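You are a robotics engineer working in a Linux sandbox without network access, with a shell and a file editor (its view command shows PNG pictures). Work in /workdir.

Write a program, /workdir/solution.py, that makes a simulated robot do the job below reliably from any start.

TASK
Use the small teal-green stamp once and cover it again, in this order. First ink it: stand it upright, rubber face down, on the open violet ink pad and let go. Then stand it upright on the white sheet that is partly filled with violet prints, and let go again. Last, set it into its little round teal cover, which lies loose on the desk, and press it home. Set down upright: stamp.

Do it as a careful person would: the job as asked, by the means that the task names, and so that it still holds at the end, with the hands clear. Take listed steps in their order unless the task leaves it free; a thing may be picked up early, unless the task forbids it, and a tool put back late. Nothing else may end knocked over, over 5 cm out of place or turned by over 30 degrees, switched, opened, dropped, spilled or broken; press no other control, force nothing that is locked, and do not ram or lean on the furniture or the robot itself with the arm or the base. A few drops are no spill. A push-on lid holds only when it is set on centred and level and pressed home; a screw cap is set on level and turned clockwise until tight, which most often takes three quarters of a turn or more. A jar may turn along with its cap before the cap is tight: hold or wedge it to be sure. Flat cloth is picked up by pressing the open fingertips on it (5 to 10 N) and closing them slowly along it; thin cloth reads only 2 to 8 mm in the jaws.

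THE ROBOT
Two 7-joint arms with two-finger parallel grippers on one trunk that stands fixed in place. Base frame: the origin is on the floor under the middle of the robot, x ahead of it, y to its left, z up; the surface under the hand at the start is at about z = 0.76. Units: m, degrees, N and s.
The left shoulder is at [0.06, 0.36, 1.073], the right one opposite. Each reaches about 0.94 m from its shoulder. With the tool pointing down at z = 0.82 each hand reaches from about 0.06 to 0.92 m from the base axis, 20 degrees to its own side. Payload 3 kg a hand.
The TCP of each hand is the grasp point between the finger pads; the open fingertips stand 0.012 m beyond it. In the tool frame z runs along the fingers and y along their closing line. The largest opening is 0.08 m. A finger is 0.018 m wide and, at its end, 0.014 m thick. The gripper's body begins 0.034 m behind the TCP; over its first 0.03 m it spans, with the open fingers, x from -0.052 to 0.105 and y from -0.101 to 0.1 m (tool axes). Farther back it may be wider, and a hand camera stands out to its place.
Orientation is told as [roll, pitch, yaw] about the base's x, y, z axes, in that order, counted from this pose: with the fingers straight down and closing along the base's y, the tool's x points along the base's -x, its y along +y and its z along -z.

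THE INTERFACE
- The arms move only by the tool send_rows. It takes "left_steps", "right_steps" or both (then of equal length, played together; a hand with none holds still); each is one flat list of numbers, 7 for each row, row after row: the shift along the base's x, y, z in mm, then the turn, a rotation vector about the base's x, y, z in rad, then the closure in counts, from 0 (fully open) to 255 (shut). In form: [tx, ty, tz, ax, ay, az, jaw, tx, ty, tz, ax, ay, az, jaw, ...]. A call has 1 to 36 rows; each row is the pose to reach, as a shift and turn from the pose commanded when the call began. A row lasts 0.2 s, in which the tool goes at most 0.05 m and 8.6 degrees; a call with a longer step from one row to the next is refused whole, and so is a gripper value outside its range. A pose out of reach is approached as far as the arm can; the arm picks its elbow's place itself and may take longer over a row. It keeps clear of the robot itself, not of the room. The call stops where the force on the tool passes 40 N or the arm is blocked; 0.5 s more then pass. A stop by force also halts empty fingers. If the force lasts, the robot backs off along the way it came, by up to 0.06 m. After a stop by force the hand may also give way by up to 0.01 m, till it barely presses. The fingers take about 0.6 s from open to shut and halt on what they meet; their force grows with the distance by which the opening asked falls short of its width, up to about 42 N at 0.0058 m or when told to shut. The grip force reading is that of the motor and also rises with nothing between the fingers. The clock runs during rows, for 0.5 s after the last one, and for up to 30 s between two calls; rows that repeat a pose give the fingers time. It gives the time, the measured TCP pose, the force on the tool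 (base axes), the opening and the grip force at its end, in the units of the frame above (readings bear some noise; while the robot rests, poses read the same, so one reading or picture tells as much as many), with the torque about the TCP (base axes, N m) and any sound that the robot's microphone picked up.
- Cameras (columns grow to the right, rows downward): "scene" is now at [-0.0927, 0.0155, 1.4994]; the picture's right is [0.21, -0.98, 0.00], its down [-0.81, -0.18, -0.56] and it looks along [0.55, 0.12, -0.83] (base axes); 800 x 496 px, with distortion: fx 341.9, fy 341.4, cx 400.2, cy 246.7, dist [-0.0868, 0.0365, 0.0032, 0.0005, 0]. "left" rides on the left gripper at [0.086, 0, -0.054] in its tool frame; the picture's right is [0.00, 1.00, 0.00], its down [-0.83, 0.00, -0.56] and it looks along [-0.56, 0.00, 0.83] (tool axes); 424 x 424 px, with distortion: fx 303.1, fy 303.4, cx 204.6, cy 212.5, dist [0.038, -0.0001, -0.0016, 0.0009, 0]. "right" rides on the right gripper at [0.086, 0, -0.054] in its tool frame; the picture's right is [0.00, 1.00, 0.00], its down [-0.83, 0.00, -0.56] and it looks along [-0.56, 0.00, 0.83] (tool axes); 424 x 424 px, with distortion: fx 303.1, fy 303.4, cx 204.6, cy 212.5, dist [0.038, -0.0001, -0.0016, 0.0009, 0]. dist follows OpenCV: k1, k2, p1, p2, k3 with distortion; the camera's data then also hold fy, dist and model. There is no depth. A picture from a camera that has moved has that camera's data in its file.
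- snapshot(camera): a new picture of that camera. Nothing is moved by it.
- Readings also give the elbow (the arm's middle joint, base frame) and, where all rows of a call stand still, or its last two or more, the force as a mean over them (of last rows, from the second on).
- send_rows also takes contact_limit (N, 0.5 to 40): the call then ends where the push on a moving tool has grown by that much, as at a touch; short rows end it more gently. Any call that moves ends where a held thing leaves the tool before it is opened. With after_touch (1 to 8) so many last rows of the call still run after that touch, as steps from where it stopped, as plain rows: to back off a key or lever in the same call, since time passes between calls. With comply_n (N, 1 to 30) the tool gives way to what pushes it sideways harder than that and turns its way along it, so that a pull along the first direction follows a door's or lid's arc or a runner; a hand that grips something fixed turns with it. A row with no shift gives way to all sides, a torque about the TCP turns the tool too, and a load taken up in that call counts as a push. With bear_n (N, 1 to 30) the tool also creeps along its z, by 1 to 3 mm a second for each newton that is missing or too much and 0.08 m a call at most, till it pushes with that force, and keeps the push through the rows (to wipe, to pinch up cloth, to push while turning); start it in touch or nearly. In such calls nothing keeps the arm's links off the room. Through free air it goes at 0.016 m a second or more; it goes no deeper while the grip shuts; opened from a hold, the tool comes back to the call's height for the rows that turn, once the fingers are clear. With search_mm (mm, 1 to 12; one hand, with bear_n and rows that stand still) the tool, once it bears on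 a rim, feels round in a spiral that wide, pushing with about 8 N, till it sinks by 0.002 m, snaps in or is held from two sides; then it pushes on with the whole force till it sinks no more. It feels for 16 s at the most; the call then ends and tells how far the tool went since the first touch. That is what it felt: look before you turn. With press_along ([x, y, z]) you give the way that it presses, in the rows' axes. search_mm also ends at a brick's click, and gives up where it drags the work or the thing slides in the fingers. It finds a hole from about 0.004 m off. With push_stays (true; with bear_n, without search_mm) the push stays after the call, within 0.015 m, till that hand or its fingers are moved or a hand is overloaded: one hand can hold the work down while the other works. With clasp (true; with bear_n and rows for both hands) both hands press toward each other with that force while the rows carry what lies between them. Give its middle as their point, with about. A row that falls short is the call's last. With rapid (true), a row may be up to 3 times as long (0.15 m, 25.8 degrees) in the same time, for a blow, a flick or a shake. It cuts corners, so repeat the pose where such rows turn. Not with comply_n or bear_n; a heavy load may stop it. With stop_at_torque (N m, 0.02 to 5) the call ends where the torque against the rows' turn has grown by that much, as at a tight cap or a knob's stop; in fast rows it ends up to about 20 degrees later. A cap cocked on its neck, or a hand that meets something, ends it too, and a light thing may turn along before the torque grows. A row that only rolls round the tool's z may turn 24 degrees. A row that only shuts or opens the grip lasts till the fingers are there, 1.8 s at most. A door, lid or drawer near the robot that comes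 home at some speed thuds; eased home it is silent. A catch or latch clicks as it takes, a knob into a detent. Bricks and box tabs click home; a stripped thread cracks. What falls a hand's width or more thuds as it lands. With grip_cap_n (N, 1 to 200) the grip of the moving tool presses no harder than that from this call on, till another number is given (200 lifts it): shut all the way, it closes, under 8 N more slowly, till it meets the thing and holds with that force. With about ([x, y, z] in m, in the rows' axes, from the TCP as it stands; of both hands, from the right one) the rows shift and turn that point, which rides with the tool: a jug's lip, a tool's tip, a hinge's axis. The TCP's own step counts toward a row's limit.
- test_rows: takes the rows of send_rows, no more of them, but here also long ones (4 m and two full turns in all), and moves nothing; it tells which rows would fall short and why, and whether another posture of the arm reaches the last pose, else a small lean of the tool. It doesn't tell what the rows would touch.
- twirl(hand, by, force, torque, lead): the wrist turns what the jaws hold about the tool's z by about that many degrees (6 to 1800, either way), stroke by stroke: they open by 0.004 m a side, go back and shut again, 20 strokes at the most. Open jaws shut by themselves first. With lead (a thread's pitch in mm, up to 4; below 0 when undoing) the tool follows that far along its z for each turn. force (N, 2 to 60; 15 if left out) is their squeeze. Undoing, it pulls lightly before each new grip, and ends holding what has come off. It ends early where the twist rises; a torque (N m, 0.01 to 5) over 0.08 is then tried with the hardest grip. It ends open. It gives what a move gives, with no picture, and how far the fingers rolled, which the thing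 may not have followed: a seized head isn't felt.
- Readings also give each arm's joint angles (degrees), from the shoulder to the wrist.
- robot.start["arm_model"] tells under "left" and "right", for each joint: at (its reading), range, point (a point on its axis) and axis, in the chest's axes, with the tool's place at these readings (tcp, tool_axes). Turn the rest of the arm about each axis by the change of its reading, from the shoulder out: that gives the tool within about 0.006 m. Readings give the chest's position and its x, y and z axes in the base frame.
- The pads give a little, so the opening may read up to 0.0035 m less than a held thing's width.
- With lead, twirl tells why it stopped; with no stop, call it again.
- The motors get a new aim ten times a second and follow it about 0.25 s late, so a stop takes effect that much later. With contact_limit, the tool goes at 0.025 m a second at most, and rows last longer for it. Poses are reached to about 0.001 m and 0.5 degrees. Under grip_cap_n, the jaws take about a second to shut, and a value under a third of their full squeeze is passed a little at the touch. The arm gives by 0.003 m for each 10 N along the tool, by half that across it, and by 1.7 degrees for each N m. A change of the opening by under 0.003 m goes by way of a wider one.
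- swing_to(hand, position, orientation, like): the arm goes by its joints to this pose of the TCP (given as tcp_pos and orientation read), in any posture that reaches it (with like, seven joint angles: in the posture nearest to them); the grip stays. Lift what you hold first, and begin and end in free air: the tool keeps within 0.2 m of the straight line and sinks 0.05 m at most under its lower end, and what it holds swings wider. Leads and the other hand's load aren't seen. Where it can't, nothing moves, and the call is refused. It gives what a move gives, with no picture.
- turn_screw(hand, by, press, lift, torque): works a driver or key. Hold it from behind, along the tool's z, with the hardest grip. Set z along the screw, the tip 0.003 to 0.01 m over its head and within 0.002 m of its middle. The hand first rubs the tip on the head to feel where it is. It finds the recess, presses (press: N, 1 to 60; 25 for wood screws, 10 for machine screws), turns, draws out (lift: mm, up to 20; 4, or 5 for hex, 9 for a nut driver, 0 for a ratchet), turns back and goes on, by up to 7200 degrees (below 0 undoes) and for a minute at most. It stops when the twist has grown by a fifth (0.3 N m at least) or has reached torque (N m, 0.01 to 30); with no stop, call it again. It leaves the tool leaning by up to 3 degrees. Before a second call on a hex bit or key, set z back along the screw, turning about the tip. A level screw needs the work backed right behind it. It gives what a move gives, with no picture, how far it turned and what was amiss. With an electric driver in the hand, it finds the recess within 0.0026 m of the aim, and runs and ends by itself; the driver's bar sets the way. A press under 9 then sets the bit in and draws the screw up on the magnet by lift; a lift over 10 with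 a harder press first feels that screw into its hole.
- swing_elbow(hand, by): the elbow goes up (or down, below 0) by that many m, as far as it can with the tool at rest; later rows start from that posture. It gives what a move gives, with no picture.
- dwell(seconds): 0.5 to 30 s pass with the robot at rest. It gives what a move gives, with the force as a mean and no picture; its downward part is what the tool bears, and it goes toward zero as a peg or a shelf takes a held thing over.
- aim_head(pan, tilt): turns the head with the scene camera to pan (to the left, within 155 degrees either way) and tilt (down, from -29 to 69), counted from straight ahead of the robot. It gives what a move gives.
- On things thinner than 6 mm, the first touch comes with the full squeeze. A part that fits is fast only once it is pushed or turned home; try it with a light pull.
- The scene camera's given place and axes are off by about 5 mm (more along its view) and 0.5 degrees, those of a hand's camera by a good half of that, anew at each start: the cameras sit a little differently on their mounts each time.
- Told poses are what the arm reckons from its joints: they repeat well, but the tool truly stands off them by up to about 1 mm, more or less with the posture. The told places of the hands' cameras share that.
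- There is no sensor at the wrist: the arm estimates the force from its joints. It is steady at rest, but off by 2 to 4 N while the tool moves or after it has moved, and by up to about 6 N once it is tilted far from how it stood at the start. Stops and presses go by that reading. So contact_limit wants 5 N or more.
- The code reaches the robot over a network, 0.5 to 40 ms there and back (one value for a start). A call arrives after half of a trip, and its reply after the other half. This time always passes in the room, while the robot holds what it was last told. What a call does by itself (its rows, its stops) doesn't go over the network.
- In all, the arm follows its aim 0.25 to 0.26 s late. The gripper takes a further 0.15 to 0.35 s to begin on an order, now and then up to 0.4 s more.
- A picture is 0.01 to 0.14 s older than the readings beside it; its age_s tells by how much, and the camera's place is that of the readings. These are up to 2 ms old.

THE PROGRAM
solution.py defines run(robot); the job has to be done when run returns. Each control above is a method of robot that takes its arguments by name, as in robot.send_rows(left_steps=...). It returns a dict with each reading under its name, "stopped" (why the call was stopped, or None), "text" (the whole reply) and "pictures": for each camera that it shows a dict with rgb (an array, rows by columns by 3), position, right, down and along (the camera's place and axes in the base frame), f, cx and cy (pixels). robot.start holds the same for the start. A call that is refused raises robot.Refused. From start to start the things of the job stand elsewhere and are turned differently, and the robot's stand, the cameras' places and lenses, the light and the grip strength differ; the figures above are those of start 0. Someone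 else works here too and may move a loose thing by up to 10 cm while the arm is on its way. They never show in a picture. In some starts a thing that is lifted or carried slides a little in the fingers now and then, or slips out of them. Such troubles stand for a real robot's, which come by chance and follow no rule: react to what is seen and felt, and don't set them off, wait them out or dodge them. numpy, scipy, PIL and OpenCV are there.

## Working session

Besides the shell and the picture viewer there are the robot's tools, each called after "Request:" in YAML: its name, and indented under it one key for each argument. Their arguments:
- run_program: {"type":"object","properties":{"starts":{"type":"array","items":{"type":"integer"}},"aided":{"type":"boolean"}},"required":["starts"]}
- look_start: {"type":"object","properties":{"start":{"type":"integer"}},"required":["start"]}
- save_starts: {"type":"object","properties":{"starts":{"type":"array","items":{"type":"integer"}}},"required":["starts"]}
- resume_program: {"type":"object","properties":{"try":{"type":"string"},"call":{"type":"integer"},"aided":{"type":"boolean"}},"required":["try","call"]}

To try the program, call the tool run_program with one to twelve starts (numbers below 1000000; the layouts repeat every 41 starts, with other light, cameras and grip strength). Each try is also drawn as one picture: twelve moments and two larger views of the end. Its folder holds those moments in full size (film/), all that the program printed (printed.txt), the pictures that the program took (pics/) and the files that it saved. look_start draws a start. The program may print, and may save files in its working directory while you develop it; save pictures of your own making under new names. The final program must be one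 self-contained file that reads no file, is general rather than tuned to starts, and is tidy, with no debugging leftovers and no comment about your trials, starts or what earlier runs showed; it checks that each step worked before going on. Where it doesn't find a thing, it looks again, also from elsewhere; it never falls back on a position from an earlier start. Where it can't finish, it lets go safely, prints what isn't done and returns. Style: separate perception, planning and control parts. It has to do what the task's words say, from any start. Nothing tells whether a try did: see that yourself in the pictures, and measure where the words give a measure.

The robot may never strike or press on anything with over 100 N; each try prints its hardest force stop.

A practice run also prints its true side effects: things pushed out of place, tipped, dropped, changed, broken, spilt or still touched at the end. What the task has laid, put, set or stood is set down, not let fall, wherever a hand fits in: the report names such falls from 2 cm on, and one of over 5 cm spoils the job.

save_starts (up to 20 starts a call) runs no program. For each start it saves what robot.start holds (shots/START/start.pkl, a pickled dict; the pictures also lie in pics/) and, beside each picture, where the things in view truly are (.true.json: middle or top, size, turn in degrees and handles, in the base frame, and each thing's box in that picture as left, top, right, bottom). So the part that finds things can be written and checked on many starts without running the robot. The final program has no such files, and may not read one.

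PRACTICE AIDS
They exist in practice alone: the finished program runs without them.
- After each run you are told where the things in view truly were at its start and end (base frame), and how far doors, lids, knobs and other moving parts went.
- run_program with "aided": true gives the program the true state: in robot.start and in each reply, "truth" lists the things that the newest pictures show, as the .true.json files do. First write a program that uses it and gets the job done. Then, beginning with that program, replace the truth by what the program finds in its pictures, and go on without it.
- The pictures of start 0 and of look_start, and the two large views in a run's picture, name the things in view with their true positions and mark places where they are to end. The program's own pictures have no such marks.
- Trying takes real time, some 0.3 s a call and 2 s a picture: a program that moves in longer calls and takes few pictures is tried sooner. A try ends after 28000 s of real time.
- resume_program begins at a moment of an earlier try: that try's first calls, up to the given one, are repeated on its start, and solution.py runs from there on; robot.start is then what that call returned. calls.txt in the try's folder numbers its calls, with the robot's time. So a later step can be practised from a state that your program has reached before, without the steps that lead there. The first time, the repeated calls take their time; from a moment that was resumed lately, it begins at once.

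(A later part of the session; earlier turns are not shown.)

```bash
cd /workdir && cat src/30_teal.py src/35_fallen.py src/40_flat.py src/45_things.py
```

```text
# ----------------------------------------------------------------------------
# Perception: the stamp and its cover, by their outlines
# ----------------------------------------------------------------------------
def surface_of(profile):
    """Rings of points on a body of revolution about z."""
    heights = np.union1d(profile[:, 0], np.arange(0, profile[-1, 0], 0.0015))
    radii = np.interp(heights, *profile.T)
    return radii[:, None, None] * heading(np.arange(0.0, 360.0, 4.0)) + heights[:, None, None] * UP


STAMP, COVER, COVERED_STAMP = (surface_of(p) for p in (STAMP_PROFILE, COVER_PROFILE, COVERED_PROFILE))


@dataclass(frozen=True)
class Piece:
    """A round teal thing: its shape, the middle of its foot, its axis, and how well a picture bore it out."""
    shape: np.ndarray
    foot: np.ndarray
    axis: np.ndarray
    support: float = 0.0

    @property
    def length(self):
        return self.shape[-1, 0, 2]

    @property
    def middle(self):
        return self.foot + self.axis * self.length / 2

    @property
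    def tilt(self):
        return np.degrees(np.arccos(np.clip(self.axis[2], -1, 1)))

    @property
    def fallen(self):
        return self.tilt > 8

    @property
    def frame(self):
        """The base's axes as rows, after the shortest turn that takes z to the piece's axis."""
        halfway = self.axis + UP
        return (np.eye(3) - np.outer(halfway, halfway) / max(halfway[2], 1e-9)) * [[1], [1], [-1]]

    @property
    def surface(self):
        return self.foot + self.shape @ self.frame

    @property
    def level(self):
        """The height of its lowest point."""
        return self.surface[..., 2].min()

    def placed(self, middle, axis):
        return replace(self, foot=middle - unit(axis) * self.length / 2, axis=unit(axis))

    def moved(self, turn, shift):
        return replace(self, foot=turn @ self.foot + shift, axis=turn @ self.axis)

    def silhouette(self, view):
        mask = np.zeros(view.clear.shape, np.uint8)
        rings = np.round(16 * view.project(self.surface[:, ::2])).astype(np.int32)
        if rings.min() > -15000:
            for lower, upper in zip(rings, rings[1:]):
                cv2.fillConvexPoly(mask, cv2.convexHull(np.vstack([lower, upper])), 1, shift=4)
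        return mask.astype(bool)


def outline(view, piece):
    """Points of the piece's shape that lie on its outline in a view, with the outward directions there."""
    mask = piece.silhouette(view).astype(np.uint8)
    borders, _ = cv2.findContours(mask, cv2.RETR_EXTERNAL, cv2.CHAIN_APPROX_NONE)
    if not borders or len(borders[0]) < 12:
        return np.zeros((0, 3)), np.zeros((0, 2))
    border = borders[0][::1 + len(borders[0]) // 130, 0]
    down, right = np.gradient(smooth(mask.astype(np.float32), 2.0))
    normals = -unit(np.column_stack([g[border[:, 1], border[:, 0]] for g in (right, down)]) + 1e-9)
    pixels = view.project(piece.surface).reshape(-1, 2)
    out, along = (n @ pixels.T - (n * border).sum(1, keepdims=True) for n in (normals, normals[:, ::-1] * [-1, 1]))
    chosen = np.argmax(np.where((np.abs(along) < 2) & (out < 3), out, -np.inf), 1)
    return piece.shape.reshape(-1, 3)[chosen], normals


def teal_signals(view, shape):
    """Three images: one that falls from teal to desk or sheet, one that falls from teal to pad, and blueness."""
    red_weight = 1.15 if shape is COVER else 1.6            # ink stains make the stamp dark rather than green
    rgb = smooth(view.rgb, 0.8)
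    red, green, blue = np.moveaxis(rgb, -1, 0)
    return np.dstack([green - red_weight * red, 2 * green - red - 0.7 * blue, tints(rgb)[1]])


@dataclass(frozen=True)
class Edges:
    """Where teal ends along a set of lines in a picture."""
    pixels: np.ndarray
    strength: np.ndarray
    in_sight: np.ndarray
    on_pad: np.ndarray          # the pad lies behind the edge
    faded: np.ndarray           # the teal turns into the pad's colour before it ends


def teal_edges(view, signals, pixels, normals, reach):
    steps = np.arange(-reach - 1, reach + 1.01, 0.25)
    values, seen = view.sample(signals, pixels[:, None] + steps[:, None] * normals[:, None])
    in_sight, on_pad = seen[:, np.abs(steps) < 2.1].all(1), values[:, steps > 1, 2].max(1) > 0.52
    values = np.where(on_pad[:, None], values[..., 1], values[..., 0])
    falls = np.where(seen[:, :-4] & seen[:, 4:], values[:, :-4] - values[:, 4:], 0)
    steps = steps[2:-2]
    best = np.argmax(falls * (1 - 0.3 * (steps / reach) ** 2), 1)
    strength = falls[np.arange(len(best)), best]
    peak = np.maximum(falls - 0.6 * strength[:, None], 0) * (np.abs(steps - steps[best, None]) < 2.1)
    found = pixels + ((peak * steps).sum(1) / np.maximum(peak.sum(1), 1e-6))[:, None] * normals
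    within, beyond = view.sample(signals, np.array([found - 2 * normals, found + 2 * normals]))[0][..., 2]
    return Edges(found, strength, in_sight, on_pad, on_pad & ((within > 0.05) | (beyond < 0.52)))


def tamed(misses):
    """Misses whose squares grow only slowly once they are large."""
    return np.sign(misses) * np.sqrt(np.log1p(misses ** 2))


def fit_outline(view, guess, shifts, leans, reach):
    """Moves a piece till its outline lies on the picture's edges, which are sought within reach.

    The rows of shifts and leans are the ways in which its middle and its axis may move, each
    as long as such a move is likely to be.
    """
    def posed(x):
        return guess.placed(guess.middle + x[:len(shifts)] @ shifts, guess.axis + x[len(shifts):] @ leans)

    def misses(x):
        piece = posed(x)
        return ((view.project(piece.foot + points @ piece.frame) - pixels) * normals).sum(1)

    signals, scale = teal_signals(view, guess.shape), view.scale(guess.middle)
    x = np.zeros(len(shifts) + len(leans))
    for width in np.maximum(np.round(scale * reach * np.array([1.0, 0.6, 0.3, 0.0])), 2):
        piece = posed(x)
        points, normals = outline(view, piece)
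        if not len(points):
            return replace(guess, support=0.0)
        edges = teal_edges(view, signals, view.project(piece.foot + points @ piece.frame), normals, width)
        judged = edges.in_sight & ~(edges.faded & (points[:, 2] < INKED_HEIGHT) & (guess.shape is STAMP))
        good = judged & (edges.strength > max(2.0, 0.2 * np.percentile(edges.strength, 75)))
        if good.sum() < 10 or edges.in_sight.mean() < 0.3:
            return replace(guess, support=0.0)
        points, normals, pixels = points[good], normals[good], edges.pixels[good]
        weight = np.sqrt(40 / len(points))
        x = least_squares(lambda x: np.append(weight * tamed(misses(x) / (0.25 * width)), x), x, xtol=1e-4).x
    tolerance = max(0.6, 0.0004 * scale) * np.where(edges.on_pad[good], 1.5, 1.0)
    return replace(posed(x), support=(np.abs(misses(x)) < tolerance).sum() / judged.sum())


def teal_mask(view):
    greener, bluer = tints(smooth(view.rgb, 0.8))
    return view.clear & (greener > 0.22) & (greener - bluer > 0.17) & (bluer > -0.4)


def stained_mask(view):
    """All that may be part of the stamp once it has ink on it."""
    return view.clear & (violet(view.rgb) | (tints(smooth(view.rgb, 0.8))[0] > 0.22))


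def teal_blobs(view, desk):
    """Masks and places of the teal patches on the desk that have about the size of the stamp or its cover."""
    labels, count = ndimage.label(closed(teal_mask(view), 2))
    for label in 1 + np.flatnonzero(np.bincount(labels.ravel())[1:] >= 12):
        blob = labels == label
        place = view.cast(ndimage.center_of_mass(blob)[::-1], DESK_Z + 0.01)
        area = blob.sum() / view.scale(place) ** 2
        if 0.00004 < area < 0.0022 and desk.holds(place, -0.02):
            yield blob, place


def guesses(view, blob):
    """What a teal patch may be: the cover, or the stamp standing on the desk or the pad."""
    pixel = ndimage.center_of_mass(blob)[::-1]
    low = view.cast(pixel, DESK_Z + 0.003)
    away = unit((low - view.position) * [1, 1, 0])
    for shift in (0.0, 0.007):
        yield Piece(COVER, low + shift * away - 0.003 * UP, UP)
    for level in (DESK_Z, DESK_Z + PAD_HEIGHT):
        yield Piece(STAMP, view.cast(pixel, level + 0.018) - 0.018 * UP, UP)


def fit_standing(view, guess, reach=0.007):
    return fit_outline(view, guess, 0.01 * np.eye(3)[:2], np.zeros((0, 3)), reach)


def on_pad(view, piece):
    """Whether the surface round a piece is violet."""
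    ring = piece.foot + 0.017 * heading(np.arange(0.0, 360.0, 10.0))
    masks = np.dstack([violet(view.rgb), piece.silhouette(view)]).astype(np.float32)
    (values,), (seen,) = view.sample(masks, view.project(ring[None]))
    return 2 * (values[:, 0] > 0.5)[seen & (values[:, 1] == 0)].sum() > (seen & (values[:, 1] == 0)).sum()


def share_of(mask, view, piece):
    """How much of what the view shows of a piece lies in a mask."""
    inside = piece.silhouette(view) & view.clear
    return mask[inside].sum() / max(inside.sum(), 1)


def merit(view, piece, blob):
    """How well a piece explains a teal patch: edges met, no teal left over, and a stamp teal all over."""
    spill = (blob & ~grown(piece.silhouette(view) & view.clear, 1)).sum() / blob.sum()
    if piece.shape is COVER:
        return piece.support - 1.5 * spill
    bare = max(0.7 - share_of(blob, view, piece), 0)
    wrong_level = on_pad(view, piece) != (piece.foot[2] > DESK_Z + PAD_HEIGHT / 2)
    return piece.support - 1.5 * spill - bare - 0.2 * wrong_level


def find_pieces(view, desk):
    """Each stamp or cover that a view may show, with its lead over the other reading of that patch.

    A patch that is partly out of sight has no lead.
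    """
    fringe = grown(np.pad(~view.clear, 1, constant_values=True), 3)[1:-1, 1:-1]
    for blob, _ in teal_blobs(view, desk):
        fits = [fit_standing(view, guess) for guess in guesses(view, blob)]
        merits = np.array([merit(view, fit, blob) for fit in fits])
        is_cover = np.array([fit.shape is COVER for fit in fits])
        for own in (is_cover, ~is_cover):
            best = np.argmax(np.where(own, merits, -np.inf))
            if merits[best] > 0.5:
                lead = merits[best] - max(merits[~own].max(), 0.3)
                yield fits[best], min(lead, 0.0) if (blob & fringe).any() else lead


def find_piece(views, desk, shape):
    """The clearest sighting of the stamp or the cover, or None."""
    sightings = [(piece, lead) for view in views for piece, lead in find_pieces(view, desk)
                 if piece.shape is shape and lead > 0.12]
    return max(sightings, key=lambda sighting: sighting[1])[0] if sightings else None


def follow_piece(view, piece):
    """The piece, placed more exactly if it stands, provided that the view shows it about where it was; else None."""
    if piece.fallen:
        return piece if share_of(stained_mask(view), view, piece) > 0.5 else None
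    piece = max((fit_standing(view, piece, reach) for reach in (0.002, 0.007)), key=lambda fit: fit.support)
    return piece if piece.support > 0.62 and share_of(teal_mask(view), view, piece) > 0.1 else None


def find_held_stamp(view, grasped, tool):
    """The stamp between the fingers, or None. Since the grasp it may have slid along them and leant toward one."""
    shifts = np.diag([0.0002, 0.002, 0.005]) @ tool.T
    leans = np.array([0.08 * tool[:, 1], 0.007 * np.cross(tool[:, 1], grasped.axis)])
    fits = [fit_outline(view, replace(grasped, foot=grasped.foot + slide * tool[:, 2]), shifts, leans, 0.003)
            for slide in (0.0, 0.003, 0.007, 0.011, 0.015, 0.019)]
    former = np.nonzero(grasped.silhouette(view))
    teal = teal_mask(view)[former]
    best = max(fits, key=lambda fit: fit.support - 2 * (teal & ~fit.silhouette(view)[former]).mean())
    return best if best.support > 0.35 else None


# ----------------------------------------------------------------------------
# Perception: the stamp after a fall, when it may stand, lean or lie anyhow
# ----------------------------------------------------------------------------
SKIN = STAMP[STAMP[:, 0, 2] > 0.004][::-4, ::8].reshape(-1, 3)
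CORE_HEIGHTS = np.arange(0.007, 0.036, 0.0025)
CORE_RADII = np.interp(CORE_HEIGHTS, *STAMP_PROFILE.T)


class TealRegion:
    """A teal patch in one view, with the ink-coloured parts round it that may belong to the stamp too."""

    def __init__(self, view, blob, place):
        self.distances = [ndimage.distance_transform_edt(~mask & view.clear) / view.scale(place)
                          for mask in (blob, blob | stained_mask(view))]
        border = np.argwhere(blob & grown(~blob, 1))[:, ::-1]
        self.rays = unit(view.rays(border[np.linspace(0, len(border) - 1, 60).astype(int)]))
        self.view = view

    def misses(self, stamp):
        """How far the stamp stands out of the patch, and the patch out of the stamp."""
        pixels = self.view.project(stamp.foot + SKIN @ stamp.frame).T[::-1]
        off_teal, off_stains = (ndimage.map_coordinates(d, pixels, order=1, mode="nearest") for d in self.distances)
        core = stamp.foot + np.outer(CORE_HEIGHTS, stamp.axis) - self.view.position
        spilt = (np.linalg.norm(np.cross(self.rays[:, None], core), axis=-1) - CORE_RADII).min(1)
        return np.append(off_stains + 0.2 * off_teal * (SKIN[:, 2] > INKED_HEIGHT), np.maximum(spilt, 0))


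def fit_regions(regions, middle, axis, may_lean=True):
    """The stamp near a given pose that best explains the regions, and its miss in mm, with leaning held against it."""
    guess = Piece(STAMP, middle, axis)

    def posed(x):
        return guess.placed(middle + 0.01 * x[:3], axis + may_lean * x[3:] @ guess.frame[:2])

    def misses(x):
        stamp = posed(x)
        return 1000 * np.concatenate([region.misses(stamp) for region in regions])

    fit = least_squares(misses, np.zeros(5), loss="soft_l1", xtol=3e-3, max_nfev=30)
    return posed(fit.x), np.abs(fit.fun).mean() + 0.03 * may_lean


def find_fallen_stamp(views, desk):
    """The stamp as the last view and two before it agree on it, or None."""
    sightings = [(view, blob, place) for view in views for blob, place in teal_blobs(view, desk)]
    fits = []
    for middle in [place for view, _, place in sightings if view is views[-1]]:
        nearby = [sighting for sighting in sightings if apart(sighting[2], middle) < 0.03][-3:]
        if nearby[0][0] is not views[-1]:
            regions = [TealRegion(*sighting) for sighting in nearby]
            fits.append(fit_regions(regions, middle, UP, may_lean=False))
            fits += [fit_regions(regions, middle, axis) for axis in (UP, *heading(np.arange(0.0, 360.0, 60.0)))]
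    fits = [(stamp, miss) for stamp, miss in fits if miss < 0.5 and -0.005 < stamp.level - DESK_Z < PAD_HEIGHT + 0.005]
    return min(fits, key=lambda fit: fit[1])[0] if fits else None


def resting(stamp, level):
    return replace(stamp, foot=stamp.foot + (level - stamp.level) * UP)


def lying(stamp, place, direction):
    """The stamp on its side, with its middle over a place and its top that way."""
    return resting(stamp.placed(place, heading(direction) + UP / np.tan(np.radians(LYING_TILT))), place[2])


def settled(stamp, cover):
    """A roughly known stamp, put exactly as it can rest: on the desk, in the cover, or on the pad or its lid."""
    level = DESK_Z + PAD_HEIGHT * (stamp.level > DESK_Z + PAD_HEIGHT / 2)
    if not stamp.fallen:
        stamp = stamp.placed(stamp.middle, UP)
        level = DESK_Z + COVER_SEAT if apart(stamp.foot, cover.foot) < 0.005 else level
    elif abs(stamp.tilt - LYING_TILT) < 5:
        stamp = lying(stamp, stamp.middle, bearing(stamp.axis))
    return resting(stamp, level)
# ----------------------------------------------------------------------------
# Perception: the ink pad, the sheet and bare desk, by their colours and sizes
# ----------------------------------------------------------------------------
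@dataclass(frozen=True)
class Rectangle:
    centre: np.ndarray
    turn: float
    size: tuple

    def depth(self, points):
        """How far inside the nearest edge the points lie."""
        offsets = points - self.centre
        return np.minimum(*(side / 2 - np.abs(offsets @ heading(self.turn + a)) for side, a in zip(self.size, (0, 90))))


def fit_rectangle(evidence, patch, size):
    """The rectangle of a given size with the highest mean evidence, and that mean."""
    cells = Patch.around((0, 0), np.hypot(*size) / 2, patch.cell).places(0.0)
    best, best_mean = None, -np.inf
    for turn in np.arange(0.0, 180.0, 3.0):
        kernel = np.clip(0.5 + Rectangle(np.zeros(3), turn, size).depth(cells) / patch.cell, 0, 1).astype(np.float32)
        means = cv2.filter2D(evidence.astype(np.float32), -1, kernel / kernel.sum(), borderType=cv2.BORDER_CONSTANT)
        if means.max() > best_mean:
            best = Rectangle(patch.place(*np.unravel_index(means.argmax(), means.shape)), turn, size)
            best_mean = means.max()
    return best, best_mean


def vote(masks, seen):
    """1 where most of the views that see a cell say yes, -1 where they don't, 0 where none sees it."""
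    yes, count = np.sum(np.logical_and(masks, seen), 0), np.sum(seen, 0)
    return np.where(count == 0, 0, np.where(2 * yes > count, 1, -1))


def find_pad(views, patch):
    maps, seen = zip(*(view.from_above(patch, DESK_Z + PAD_HEIGHT / 2) for view in views))
    evidence = vote([violet(rgb) for rgb in maps], seen)
    pad, mean = fit_rectangle(evidence, patch, PAD_SIZE)
    inside = evidence[pad.depth(patch.places()) > 0.004]
    return pad if mean > 0.4 and (inside < 0).mean() < 0.1 else None


def find_clearings(views, desk, patch):
    """Places, a few centimetres apart, with bare wood all round."""
    maps, seen = zip(*(view.from_above(patch) for view in views))
    bare = closed(vote([wood_mask(*both) for both in zip(maps, seen)], seen) > 0, 1)
    roomy = (ndimage.distance_transform_edt(bare) * patch.cell > 0.035) & desk.holds(patch.places(), 0.06)
    step = round(0.025 / patch.cell)
    return patch.places()[::step, ::step][roomy[::step, ::step]]


def paper_and_ink(view, patch):
    """Maps of printed-on paper, of the violet ink on it, and of what the view sees."""
    rgb, seen = view.from_above(patch)
    bluer = tints(smooth(rgb, 0.7))[1]
    wider_than_a_print = disc(0.014 / patch.cell)
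    ground = cv2.morphologyEx(np.where(seen, bluer, 1).astype(np.float32), cv2.MORPH_OPEN, wider_than_a_print)
    bright = cv2.morphologyEx(rgb[..., 1] * seen, cv2.MORPH_CLOSE, wider_than_a_print)
    ink = seen & (bluer - ground > 0.1) & (ground > 0.0) & (ground < 0.38) & (bright > 70) & (rgb[..., 1] < 0.9 * bright)
    printed = opened(closed(ink, 0.015 / patch.cell), 0.012 / patch.cell)
    ink &= grown(printed, 0.025 / patch.cell)
    if ink.sum() * patch.cell ** 2 < 0.0003:
        return np.zeros_like(seen), np.zeros_like(seen), seen
    tint, level = np.median(ground[ink]), np.median(bright[ink])
    return seen & (bluer > tint - 0.09) & (ground < 0.42) & (bright > 0.5 * level), ink, seen


def find_sheet(views, patch):
    """The middle of the prints on the sheet, and the blank spot nearest to the sheet's centre; or None."""
    papers, inks, seen = zip(*(paper_and_ink(view, patch) for view in views))
    seen = [shown & ink.any() for shown, ink in zip(seen, inks)]
    ink = np.any(inks, 0)
    sheet, mean = fit_rectangle(vote(papers, seen) + 0.5 * ink, patch, SHEET_SIZE)
    places = patch.places()
    ink &= sheet.depth(places) > 0
    if mean < 0.7 or ink.sum() * patch.cell ** 2 < 0.002:
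        return None
    blank = np.minimum(ndimage.distance_transform_edt(~closed(ink, 0.035 / patch.cell)) * patch.cell, 0.018)
    worth = 10 * blank - np.linalg.norm(places - sheet.centre, axis=-1) - (sheet.depth(places) < 0.04)
    return places[ink].mean(0), places[np.unravel_index(worth.argmax(), worth.shape)]


def on_sheet(view, point):
    """Whether a view shows the printed sheet all round a point."""
    patch = Patch.around(point, 0.12, 0.002)
    paper, _, seen = paper_and_ink(view, patch)
    around = seen & (apart(patch.places(), point) < 0.03)
    return around.sum() * patch.cell ** 2 > 0.0005 and paper[around].mean() > 0.9


# ----------------------------------------------------------------------------
# Perception: the things of the job, as last seen
# Each has a place (None while it is lost) and finds itself anew in views.
# ----------------------------------------------------------------------------
class Thing:
    name = ""
    place = None

    def find(self, views, desk):
        """Updates the place from some views; False if they don't show the thing."""
        raise NotImplementedError

    def bears(self, stamp):
        """Whether the stamp stands where it is meant to stand on this thing."""
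        return not stamp.fallen and apart(stamp.foot, self.place) < 0.015 and abs(stamp.foot[2] - self.place[2]) < 0.004


class TealThing(Thing):
    shape = None
    piece = None

    def find(self, views, desk):
        piece = (self.piece and follow_piece(views[-1], self.piece)) or find_piece(views, desk, self.shape)
        self.piece = piece or self.piece
        return piece is not None


class Stamp(TealThing):
    name = "the teal stamp"
    shape = STAMP

    @property
    def place(self):
        return self.piece and self.piece.foot


class Cover(TealThing):
    name = "the teal cover"
    shape = COVER

    @property
    def place(self):
        return self.piece and self.piece.foot + COVER_FLOOR * UP

    def is_exposed(self, view):
        """Whether a view would show a fair part of it, if it is still in its place."""
        inside = self.piece.silhouette(view)
        return view.clear[inside].sum() > 0.3 * inside.sum()

    def hidden_in(self, view):
        return view.without([self.piece.middle + 1.15 * (self.piece.surface - self.piece.middle)])


class LostStamp(Stamp):
    """The stamp while nothing is known of its pose. It takes two views to find it."""

    def __init__(self, cover):
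        self.cover = cover

    def find(self, views, desk):
        stamp = find_fallen_stamp([self.cover.hidden_in(view) for view in views], desk)
        self.piece = stamp and settled(stamp, self.cover.piece)
        return stamp is not None


class Pad(Thing):
    name = "the violet ink pad"

    def find(self, views, desk):
        pad = find_pad(views, Patch.covering(desk.corners(SURVEY_WIDTH), 0.002))
        if pad:
            self.place = pad.centre + PAD_HEIGHT * UP
        return pad is not None


class Sheet(Thing):
    name = "the printed sheet"
    prints = None

    def find(self, views, desk):
        if self.place is not None and on_sheet(views[-1], self.place):
            return True
        found = find_sheet(views, Patch.covering(desk.corners(SURVEY_WIDTH), 0.003))
        if found:
            self.prints, self.place = found
        return found is not None
```

```bash
cd /workdir && cat src/50_arm.py src/60_plan.py
```

```text
# ----------------------------------------------------------------------------
# Planning: the arm's kinematics and shape
# A pose is [x, y, z, yaw, pitch, roll] of the TCP. The yaw counts whole turns, and a
# positive pitch raises the camera's side of the hand.
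# ----------------------------------------------------------------------------
TOOL_DOWN = np.diag([-1.0, 1.0, -1.0])
CAMERA_IN_TOOL = np.array([0.086, 0.0, -0.054])
CAMERA_LEAN = 34.0
LEAST_ELBOW_BEND = 22.0
FULL_OPENING = 0.08
GRASP_OPENING = 0.05
FALLEN_OPENING = 0.036


def tool_axes(pose):
    pose = np.asarray(pose, float)
    turn = Rotation.from_euler("ZYX", pose[..., 3:].reshape(-1, 3), degrees=True).as_matrix()
    return turn.reshape(pose.shape[:-1] + (3, 3)) @ TOOL_DOWN


def make_poses(position, yaw, pitch=0.0, roll=0.0):
    position = np.asarray(position, float)
    return np.stack(np.broadcast_arrays(*np.moveaxis(position, -1, 0), yaw, pitch, roll), -1).astype(float)


def shifted(pose, by):
    return pose + make_poses(by, 0.0)


def box_corners(xs, ys, zs):
    return np.array([(x, y, z) for x in xs for y in ys for z in zs])


def finger_solids(opening, slack=0.0):
    """Convex pieces that enclose the fingers, in the tool frame."""
    solids = []
    for side in (-1, 1):
        inner = opening / 2 - 0.001
        tip = box_corners((-0.010, 0.010), side * (inner + np.array([0, 0.017])), (-0.009, 0.013))
        root = box_corners((-0.012, 0.012), side * (inner + np.array([0.012, 0.030])), (-0.036,))
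        knee = box_corners((-0.010, 0.010), side * (inner + np.array([0.004, 0.021])), (-0.008,))
        solids += [tip, np.vstack([root, knee])]
    return [corners + slack * np.sign(corners - corners.mean(0)) for corners in solids]


def with_radius(centres, radius):
    return np.column_stack([centres, np.full(len(centres), radius)])


# Balls (x, y, z, radius) in the tool frame: palm, the box on its back, camera, flange and its plug.
HAND_BALLS = np.vstack([
    with_radius(box_corners((-0.022, 0.0, 0.022), np.linspace(-0.098, 0.098, 9), (-0.038,)), 0.004),
    with_radius(box_corners((-0.012, 0.012), (-0.085, 0.085), (-0.085,)), 0.021),
    with_radius(box_corners((-0.051,), (-0.017, 0.0, 0.017), (-0.043, -0.08)), 0.002),
    with_radius(box_corners((0.093,), (0.0,), (-0.059,)), 0.021),
    with_radius(box_corners((-0.015, 0.015), (-0.075, 0.075), (-0.12,)), 0.025),
    with_radius(box_corners((0.0,), (0.0,), (-0.125, -0.155, -0.19, -0.22, -0.25)), 0.05)])
# Balls (back from the wrist, toward the trunk, radius) and (along the elbow's axis, radius).
FOREARM_BALLS = np.array([(0, -0.005, 0.052), (0, 0.04, 0.055), (0, 0.085, 0.05), (0.07, 0.09, 0.042),
                          (0.14, 0.06, 0.048), (0.2, 0.02, 0.06), (0.26, 0, 0.06), (0.32, 0, 0.06)])
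ELBOW_BALLS = np.array([(-0.06, 0.062), (0.06, 0.062)])


def finger_balls(opening):
    return np.vstack([with_radius(box_corners((0.0,), np.array([-1, 1]) * (opening / 2 + out), (z,)), 0.011)
                      for out, z in ((0.007, 0.003), (0.018, -0.022))])


def cross_matrix(v):
    return np.cross(np.eye(3), v)


class Arm:
    """Kinematics of one arm for many postures at once (rows of joint angles in rad)."""

    def __init__(self, model, chest_position, chest_axes):
        chest = np.array(chest_axes, float).T
        self.zero = np.radians(model["at"])
        self.limits = np.radians(model["range"])
        self.limits[3, 0] = np.radians(LEAST_ELBOW_BEND)
        self.points = np.array(model["point"]) @ chest.T + chest_position
        self.axes = unit(np.array(model["axis"]) @ chest.T)
        self.tcp = chest @ model["tcp"] + chest_position
        self.tool = Rotation.from_matrix(chest @ np.array(model["tool_axes"]).T).as_matrix()
        self.shoulder = self.points[0]
        self.side = np.sign(self.shoulder[1])
        self.forearm_sign = np.sign(self.axes[4] @ (self.points[4] - self.points[3]))
        self.flange_depth = (self.tcp - self.points[5]) @ self.tool[:, 2]
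        flange = self.tcp - self.flange_depth * self.tool[:, 2]
        self.span = np.linalg.norm(np.diff([*self.points[[1, 3, 5]], flange], axis=0), axis=1).sum()
        self.crosses = [(cross_matrix(axis), cross_matrix(axis) @ cross_matrix(axis)) for axis in self.axes]

    def forward(self, q):
        """TCP, tool axes, and a point on each joint's axis with that axis."""
        turn, shift = np.tile(np.eye(3), (len(q), 1, 1)), np.zeros((len(q), 3))
        points, axes = [], []
        for point, axis, (once, twice), angle in zip(self.points, self.axes, self.crosses, (q - self.zero).T):
            points.append(turn @ point + shift)
            axes.append(turn @ axis)
            angle = angle[:, None, None]
            turn = turn @ (np.eye(3) + np.sin(angle) * once + (1 - np.cos(angle)) * twice)
            shift = points[-1] - turn @ point
        return turn @ self.tcp + shift, turn @ self.tool, np.stack(points, 1), np.stack(axes, 1)

    def follow(self, q, poses, steps=2):
        """The nearest postures that give the poses, as the robot picks them, with their frames and misses."""
        wanted = tool_axes(poses)
        for step in range(steps + 1):
            frames = tcp, tool, points, axes = self.forward(q)
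            twist = 0.5 * np.cross(tool, wanted, axis=1).sum(2)
            miss = np.hstack([poses[:, :3] - tcp, twist])
            if step == steps:
                return q, frames, np.linalg.norm(miss[:, :3], axis=1) + 0.1 * np.linalg.norm(twist, axis=1)
            jacobian = np.concatenate([np.cross(axes, tcp[:, None] - points), axes], 2)
            normal = jacobian.transpose(0, 2, 1) @ jacobian + 2e-5 * np.eye(6)
            change = (jacobian @ np.linalg.solve(normal, miss[..., None]))[..., 0]
            q = np.clip(q + np.clip(change, -0.4, 0.4), *self.limits.T)

    def may_reach(self, poses):
        """False for poses that are plainly too far away."""
        flange = poses[:, :3] - self.flange_depth * tool_axes(poses)[:, :, 2]
        return np.linalg.norm(flange - self.shoulder, axis=1) < self.span

    def slack(self, q):
        """How many degrees each posture is from the nearest end of a joint's range."""
        return np.degrees(np.minimum(q - self.limits[:, 0], self.limits[:, 1] - q).min(1))

    def balls(self, frames, tip_balls):
        """Centres and radii of balls that enclose the arm; those of tip_balls come first."""
        tcp, tool, points, axes = frames
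        own = np.vstack([tip_balls, HAND_BALLS])
        back, inward = -self.forearm_sign * axes[:, None, 4], -self.side * axes[:, None, 5]
        centres = [tcp[:, None] + own[:, :3] @ tool.transpose(0, 2, 1),
                   points[:, None, 4] + FOREARM_BALLS[:, :1] * back + FOREARM_BALLS[:, 1:2] * inward,
                   points[:, None, 3] + ELBOW_BALLS[:, :1] * axes[:, None, 3]]
        return np.concatenate(centres, 1), np.concatenate([own[:, -1], FOREARM_BALLS[:, -1], ELBOW_BALLS[:, -1]])


# ----------------------------------------------------------------------------
# Planning: clear paths
# A path is an array of poses, joined by straight lines.
# ----------------------------------------------------------------------------
LOW_THINGS = 0.013          # anything flat may lie anywhere on the desk, up to this height
WALL_DOUBT = 0.012
AMPLE_MARGIN = 0.04
UNREACHED = -9.0
CRUISE_HEIGHT = 0.10
HOVER = 0.055
GRASP_HEIGHT = 0.030
CARRY_HEIGHTS = (0.034, 0.062)       # enough to clear the low things even if the stamp slides to the fingertips
YAWS = np.arange(-270.0, 271.0, 15.0)
GRASP_PITCHES = (0.0, 18.0, -18.0, -25.0, 32.0, 44.0)
RIGHTING_PITCHES = ((-22.0, 58.0), (41.0, -36.0))      # as far as the desk lets the hand turn
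RELAYING_PITCHES = (1.0, -1.0, 18.0, -18.0, 32.0, 41.0)
EASY_REACH = 0.55


class Obstacles:
    """The desk with its walls, and a map of the heights of the tall things on it."""

    def __init__(self, desk, patch=None, heights=None):
        self.desk = desk
        self.patch = patch or Patch.covering(desk.corners(SURVEY_WIDTH), 0.004)
        self.heights = np.zeros((self.patch.rows, self.patch.cols)) if heights is None else heights
        if self.heights.any():
            cells, nearest = ndimage.distance_transform_edt(self.heights == 0, return_indices=True)
            self.distance, self.top = cells * self.patch.cell, DESK_Z + self.heights[tuple(nearest)]
        else:
            self.distance, self.top = np.ones_like(self.heights), self.heights

    def changed(self, place, radius, height):
        """The same with another height inside a circle."""
        inside = apart(self.patch.places(), place) < radius
        return Obstacles(self.desk, self.patch, np.where(inside, height, self.heights))

    def to_tall_things(self, points):
        row, col = (np.clip(np.round(i).astype(int), 0, n - 1)
                    for i, n in zip(self.patch.index(points), self.heights.shape))
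        return np.hypot(self.distance[row, col], np.maximum(points[..., 2] - self.top[row, col], 0))

    def margin(self, centres, radii, tips):
        """Free room around sets of balls. The first few, the tips, may come down to the desk."""
        walls = self.desk.room(centres) - radii - WALL_DOUBT
        things = 2.5 * (self.to_tall_things(centres) - radii)
        floor = 3.0 * (centres[..., 2] - radii - DESK_Z - LOW_THINGS)[:, tips:]
        return np.minimum(np.minimum(walls, things).min(1), floor.min(1))


def leg_lengths(paths):
    """How long each straight piece takes, in full-speed rows."""
    legs = np.diff(paths, axis=-2)
    return np.maximum(np.linalg.norm(legs[..., :3], axis=-1) / 0.04, np.linalg.norm(legs[..., 3:], axis=-1) / 8.0)


def as_paths(*poses):
    return np.stack(np.broadcast_arrays(*poses), -2)


def placed(poses, position):
    return np.concatenate([np.broadcast_to(position, poses[..., :3].shape), poses[..., 3:]], -1)


def raised(poses, z):
    return shifted(poses, np.maximum(z - poses[..., 2:3], 0) * UP)


def risk(margin):
    return np.where(margin > 0, 60 * (1 - np.minimum(margin / AMPLE_MARGIN, 1)) ** 2, np.inf)


@dataclass(frozen=True)
class Carry:
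    """How to take the stamp and move it."""
    approach: np.ndarray        # path that ends over the grasp
    transfer: np.ndarray        # path of the lifted stamp
    goal: np.ndarray            # where its foot is to be
    cost: float


def cheapest(carries):
    return min(carries, key=lambda carry: carry.cost, default=None)


class Planner:
    """Chooses paths for one arm, as it stands, by following them with a model of the arm."""

    def __init__(self, arm, joints, pose, opening, obstacles):
        self.arm, self.joints, self.pose, self.obstacles = arm, joints, pose, obstacles
        self.fingers = finger_balls(opening)

    def margins(self, q, frames, tips, obstacles):
        room = obstacles.margin(*self.arm.balls(frames, tips), len(tips))
        return np.minimum(room, AMPLE_MARGIN * (self.arm.slack(q) - 1) / 12)

    def trace(self, q, paths, tips, obstacles):
        """The postures at the ends of paths, and the margins on the way and at the ends.

        A path that begins in a tight spot is judged by how much tighter it gets.
        """
        q = np.broadcast_to(q, (len(paths), 7)).copy()
        last = self.margins(q, self.arm.forward(q), tips, obstacles)
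        credit, least = np.maximum(0.004 - last, 0), np.full(len(q), AMPLE_MARGIN)
        live = np.ones(len(q), bool)
        for begin, end, length in zip(paths[:, :-1].swapaxes(0, 1), paths[:, 1:].swapaxes(0, 1), leg_lengths(paths).T):
            count = np.ceil(1.4 * length)
            for step in range(1, int(count.max(initial=0)) + 1):
                on = np.flatnonzero(live & (step <= count))
                if len(on):
                    poses = begin[on] + (step / count[on])[:, None] * (end - begin)[on]
                    q[on], frames, miss = self.arm.follow(q[on], poses)
                    live[on] = miss < 0.002
                    last[on] = self.margins(q[on], frames, tips, obstacles)
                    least[on] = np.minimum(least[on], last[on] + credit[on])
        return q, np.where(live, least, UNREACHED), np.where(live, last, UNREACHED)

    def is_clear(self, *poses):
        return self.trace(self.joints, as_paths(self.pose, *poses)[None], self.fingers, self.obstacles)[1][0] > 0

    def ways(self, goals):
        """Paths to the goals: straight over the top, then with the turn made early, late or at roomy places."""
        desk = self.obstacles.desk
        start = np.broadcast_to(self.pose, goals.shape)
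        first, last = raised(start, DESK_Z + CRUISE_HEIGHT), raised(goals, DESK_Z + CRUISE_HEIGHT)
        ahead, left = desk.local(self.pose[:3])
        aside = min(left, desk.wall - 0.3)
        beside, inner, behind, outer = (desk.place(a, b, max(first[0, 2], DESK_Z + height)) for a, b, height in (
            (ahead, aside, 0.2), (desk.near + 0.1, aside, 0.2),
            (desk.near - 0.12, left, 0.34), (desk.near - 0.09, aside, 0.34)))
        middles = [(first, last), (placed(goals, first[:, :3]), last), (first, placed(start, last[:, :3])),
                   (placed(start, beside), placed(goals, beside)), (placed(start, inner), placed(goals, inner)),
                   (placed(goals, inner), last), (placed(start, inner), last),
                   (placed(start, behind), placed(start, outer))]
        return np.array([as_paths(start, first, *middle, last, goals) for middle in middles])

    def reach(self, goals):
        """For each goal the best path, the posture at its end and its cost."""
        ways = self.ways(goals)
        length = leg_lengths(ways).sum(-1)
        q, cost = np.zeros(length.shape + (7,)), np.full(length.shape, np.inf)
        q[0], least, last = self.trace(self.joints, ways[0], self.fingers, self.obstacles)
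        cost[0] = length[0] + risk(least)
        hopeful = length + np.where(last == UNREACHED, 0, risk(last)) < cost[0] - 2
        hopeful[0] = False
        hopeful &= self.arm.may_reach(goals)
        q[hopeful], least, _ = self.trace(self.joints, ways[hopeful], self.fingers, self.obstacles)
        cost[hopeful] = length[hopeful] + risk(least)
        best = np.argmin(cost, 0), np.arange(len(goals))
        return ways[best], q[best], cost[best]

    def route(self, goals, dislike=0.0):
        """The path to the best of some goals, or None."""
        paths, _, cost = self.reach(goals)
        cost = cost + dislike
        return paths[np.argmin(cost)] if np.isfinite(cost).any() else None

    def route_to_view(self, point, distance, lean=10.0, turn=0.0):
        """A path to a pose whose camera sees the point from that distance, or None.

        It looks about lean degrees off the vertical, and turn degrees off the way from the shoulder.
        """
        yaw = bearing(point - self.arm.shoulder) + turn
        leans, offs = (a.ravel() for a in np.meshgrid(lean + np.arange(0, 37, 12), np.arange(-105, 106, 15)))
        turns = make_poses(np.zeros(3), yaw + offs, CAMERA_LEAN - leans)
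        along = np.array([-np.sin(np.radians(CAMERA_LEAN)), 0, np.cos(np.radians(CAMERA_LEAN))])
        goals = shifted(turns, point - tool_axes(turns) @ (CAMERA_IN_TOOL + distance * along))
        return self.route(goals, 0.6 * (leans - lean) + 0.3 * np.abs(offs))

    def route_to_rest(self, outward):
        """A path to a high pose in front of the shoulder, as nearly that far to the arm's own side as it can be."""
        offs = np.arange(0.0, 0.36, 0.07)
        places = self.arm.shoulder + [0.36, 0, 0.03] + np.outer(self.arm.side * (outward - offs), [0, 1, 0])
        return self.route(make_poses(places, 0.0), 150 * offs)

    def stances(self, grasps, around):
        """Approach paths, postures and costs of some poses that hold the stamp."""
        hovers = shifted(grasps, HOVER * UP)
        paths, q, cost = self.reach(hovers)
        on = np.isfinite(cost)
        q[on], least, _ = self.trace(q[on], as_paths(hovers, grasps)[on], finger_balls(GRASP_OPENING), around)
        cost[on] += risk(least)
        return paths, q, cost

    def transfers(self, q, grasps, ends, around):
        """For each pair of grasp and end pose the best way between them, and its cost.

        The stamp stays low and over the desk where it can, so that little comes of a slip.
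        """
        sideways = np.cross(UP, unit(ends[0, :3] - grasps[0, :3] + 1e-6))
        detours = np.array([(share, turned, aside) for share in (0.3, 0.7) for turned in (share, 0.0, 1.0)
                            for aside in (0.0, -0.05, 0.05, -0.1, 0.1, -0.16, 0.16)])
        pair = np.repeat(np.arange(len(grasps)), len(detours))
        share, turned, aside = np.tile(detours, (len(grasps), 1)).T[..., None]
        first, change = grasps[pair], (ends - grasps)[pair]
        middles = placed(first + turned * change, (first + share * change)[:, :3] + aside * sideways)
        tips = np.vstack([finger_balls(0.02), held_stamp_balls(grasps[0])])
        for height in CARRY_HEIGHTS:
            lifted = raised(as_paths(grasps[pair], middles, ends[pair]), DESK_Z + height + GRASP_HEIGHT)
            paths = np.concatenate([grasps[pair, None], lifted, ends[pair, None]], 1)
            _, least, _ = self.trace(q[pair], paths, tips, around)
            cost = leg_lengths(paths).sum(1) + risk(least) + 40 * ~around.desk.holds(middles[:, :3], 0.05)
            if np.isfinite(cost).any():
                break
        best = np.argmin(cost.reshape(len(grasps), -1), 1) + len(detours) * np.arange(len(grasps))
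        return lifted[best], cost[best] + 1000 * (height - CARRY_HEIGHTS[0])

    def carry(self, foot, goal, around):
        """The best way to bring the stamp from foot to goal, or None. Around leaves the stamp out."""
        best = None
        for pitch in GRASP_PITCHES:
            dislike = abs(pitch)
            if best and best.cost - leg_lengths(best.approach).sum() - leg_lengths(best.transfer).sum() < dislike:
                break
            grasps, ends = (make_poses(place + GRASP_HEIGHT * UP, YAWS, pitch) for place in (foot, goal))
            approaches, q, pick_cost = self.stances(grasps, around)
            if not np.isfinite(pick_cost).any():
                continue
            ways, _, place_cost = self.stances(ends, around)
            place_cost = place_cost - leg_lengths(ways).sum(1)
            guess = pick_cost[:, None] + place_cost + np.abs(YAWS[:, None] - YAWS) / 8.0
            pick, place = np.unravel_index(np.argsort(guess, None)[:min(12, np.isfinite(guess).sum())], guess.shape)
            if len(pick):
                transfers, cost = self.transfers(q[pick], grasps[pick], ends[place], around)
                cost = cost + pick_cost[pick] + place_cost[place] + dislike
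                i = np.argmin(cost)
                if cost[i] < (best.cost if best else np.inf):
                    best = Carry(approaches[pick[i]], transfers[i], goal, cost[i])
        return best

    def turning(self, stamp, pitch, tip, swings, spot, around):
        """Ways to take the fallen stamp at a pitch, tip it up, swing it round and put it down on a spot."""
        grasps = np.array([grasp_pose(stamp, yaw, pitch) for yaw in (-180.0, 180.0)])
        for grasp, approach, q, pick_cost in zip(grasps, *self.stances(grasps, around)):
            if np.isinf(pick_cost):
                continue
            turns = make_poses(np.zeros(3), grasp[3] + swings, pitch - np.sign(pitch) * tip)
            ends = np.array([resting_pose(pose, in_tool(stamp, grasp), spot) for pose in turns])
            paths = as_paths(grasp, shifted(grasp, 0.02 * UP), shifted(ends, 0.02 * UP), ends)
            _, least, _ = self.trace(q, paths, finger_balls(GRASP_OPENING), around)
            topple = spot + 0.06 * np.sign(pitch) * heading(ends[:, 3])
            cost = pick_cost + leg_lengths(paths).sum(1) + risk(least) + 40 * ~around.desk.holds(topple, 0.02)
            if np.isfinite(cost).any():
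                yield Carry(approach, paths[np.argmin(cost), 1:], spot, cost.min())

    def righting(self, stamp, around):
        """The best way to turn the fallen stamp up so far that it settles on its face, or None."""
        ways = []
        for pitch, utmost in RIGHTING_PITCHES:
            tip = min(stamp.tilt, abs(utmost - pitch))
            if stamp.tilt - tip < SELF_RIGHTING:
                ways += self.turning(stamp, pitch, tip, np.arange(-180.0, 181.0, 15.0), righting_spot(stamp), around)
        return cheapest(ways)

    def relaying(self, stamp, clearings, around):
        """A way to lay the fallen stamp flat with its top toward the shoulder, where it can be righted; or None."""
        room = np.minimum(around.desk.room(clearings) / 2, around.to_tall_things(clearings))
        drawbacks = (apart(clearings, stamp.middle) + 3 * np.abs(apart(clearings, self.arm.shoulder) - EASY_REACH)
                     - 5 * np.minimum(room, 0.12))
        for spot in (righting_spot(stamp), *clearings[np.argsort(drawbacks)[:12:3]]):
            inward = bearing(self.arm.shoulder - spot)
            laid = lying(stamp, spot, inward)
            if not self.righting(laid, around):
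                continue
            swings = inward - bearing(stamp.axis) + np.array([-360.0, 0.0, 360.0])
            best = cheapest(way for pitch in RELAYING_PITCHES for way in self.turning(
                stamp, pitch, stamp.tilt - LYING_TILT, swings, np.append(laid.foot[:2], spot[2]), around))
            if best:
                return best
        return None

    def onward(self, goal):
        """The path that takes the lifted stamp to over a goal, or None."""
        turns = shifted(self.pose, goal + GRASP_HEIGHT * UP - self.pose[:3])
        for turn in (0.0, 30.0, 60.0, 100.0, 150.0):
            ends = turns + make_poses(np.zeros(3), np.unique([-turn, turn]))
            paths, cost = self.transfers(np.tile(self.joints, (len(ends), 1)), np.tile(self.pose, (len(ends), 1)),
                                         ends, self.obstacles)
            if np.isfinite(cost).any():
                return paths[np.argmin(cost)]
        return None


def held_stamp_balls(grasp):
    return with_radius(np.outer([-0.022, -0.008], UP @ tool_axes(grasp)), 0.013)


def in_tool(piece, pose):
    return piece.moved(tool_axes(pose).T, -pose[:3] @ tool_axes(pose))


def in_base(piece, pose):
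    return piece.moved(tool_axes(pose), pose[:3])


def grasp_pose(stamp, yaw, pitch):
    """The pose for gripping the stamp's neck. For a fallen one the hand leans toward its top, which sets the yaw."""
    neck = stamp.foot + GRASP_HEIGHT * stamp.axis
    if not stamp.fallen:
        return make_poses(neck, yaw, pitch)
    across = bearing(np.sign(pitch) * stamp.axis)
    pose = make_poses(neck, across + 360 * round((yaw - across) / 360), pitch)
    fingers = tool_axes(pose)[:, 2]
    return shifted(pose, fingers / fingers[2] * 0.008 * np.sin(np.radians(stamp.tilt)))


def righting_spot(stamp):
    """A flat place for the fallen stamp to stand: where it lies, or downhill from what it is propped on."""
    if abs(stamp.tilt - LYING_TILT) < 1:
        return np.append(stamp.middle[:2], stamp.level)
    downhill = heading(bearing(stamp.axis)) * (-1 if 45 < stamp.tilt < LYING_TILT else 1)
    return np.append(stamp.middle[:2], stamp.level) + 0.04 * downhill


def resting_pose(pose, held, place):
    """The pose, turned like a given one, that has the held stamp all but down, with its foot over a place."""
    stamp = in_base(held, pose)
    return shifted(pose, place + 0.002 * UP - np.append(stamp.foot[:2], stamp.level))


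def upright_pose(pose, held, foot):
    """The pose nearest to a given one that has the held stamp upright with its foot at a point."""
    axis = tool_axes(pose) @ held.axis
    about = np.cross(axis, UP)
    tool = Rotation.from_rotvec(unit(about + 1e-12) * np.arccos(np.clip(axis[2], -1, 1))).as_matrix() @ tool_axes(pose)
    yaw, pitch, roll = Rotation.from_matrix(tool @ TOOL_DOWN).as_euler("ZYX", degrees=True)
    return make_poses(foot - tool @ held.foot, yaw + 360 * round((pose[3] - yaw) / 360), pitch, roll)


def peeking_pose(pose):
    """A pose close by from which the camera sees, past the held stamp, what lies under this one."""
    return shifted(pose, (0.006 + 0.0007 * max(pose[4], 0)) * heading(pose[3]))
```

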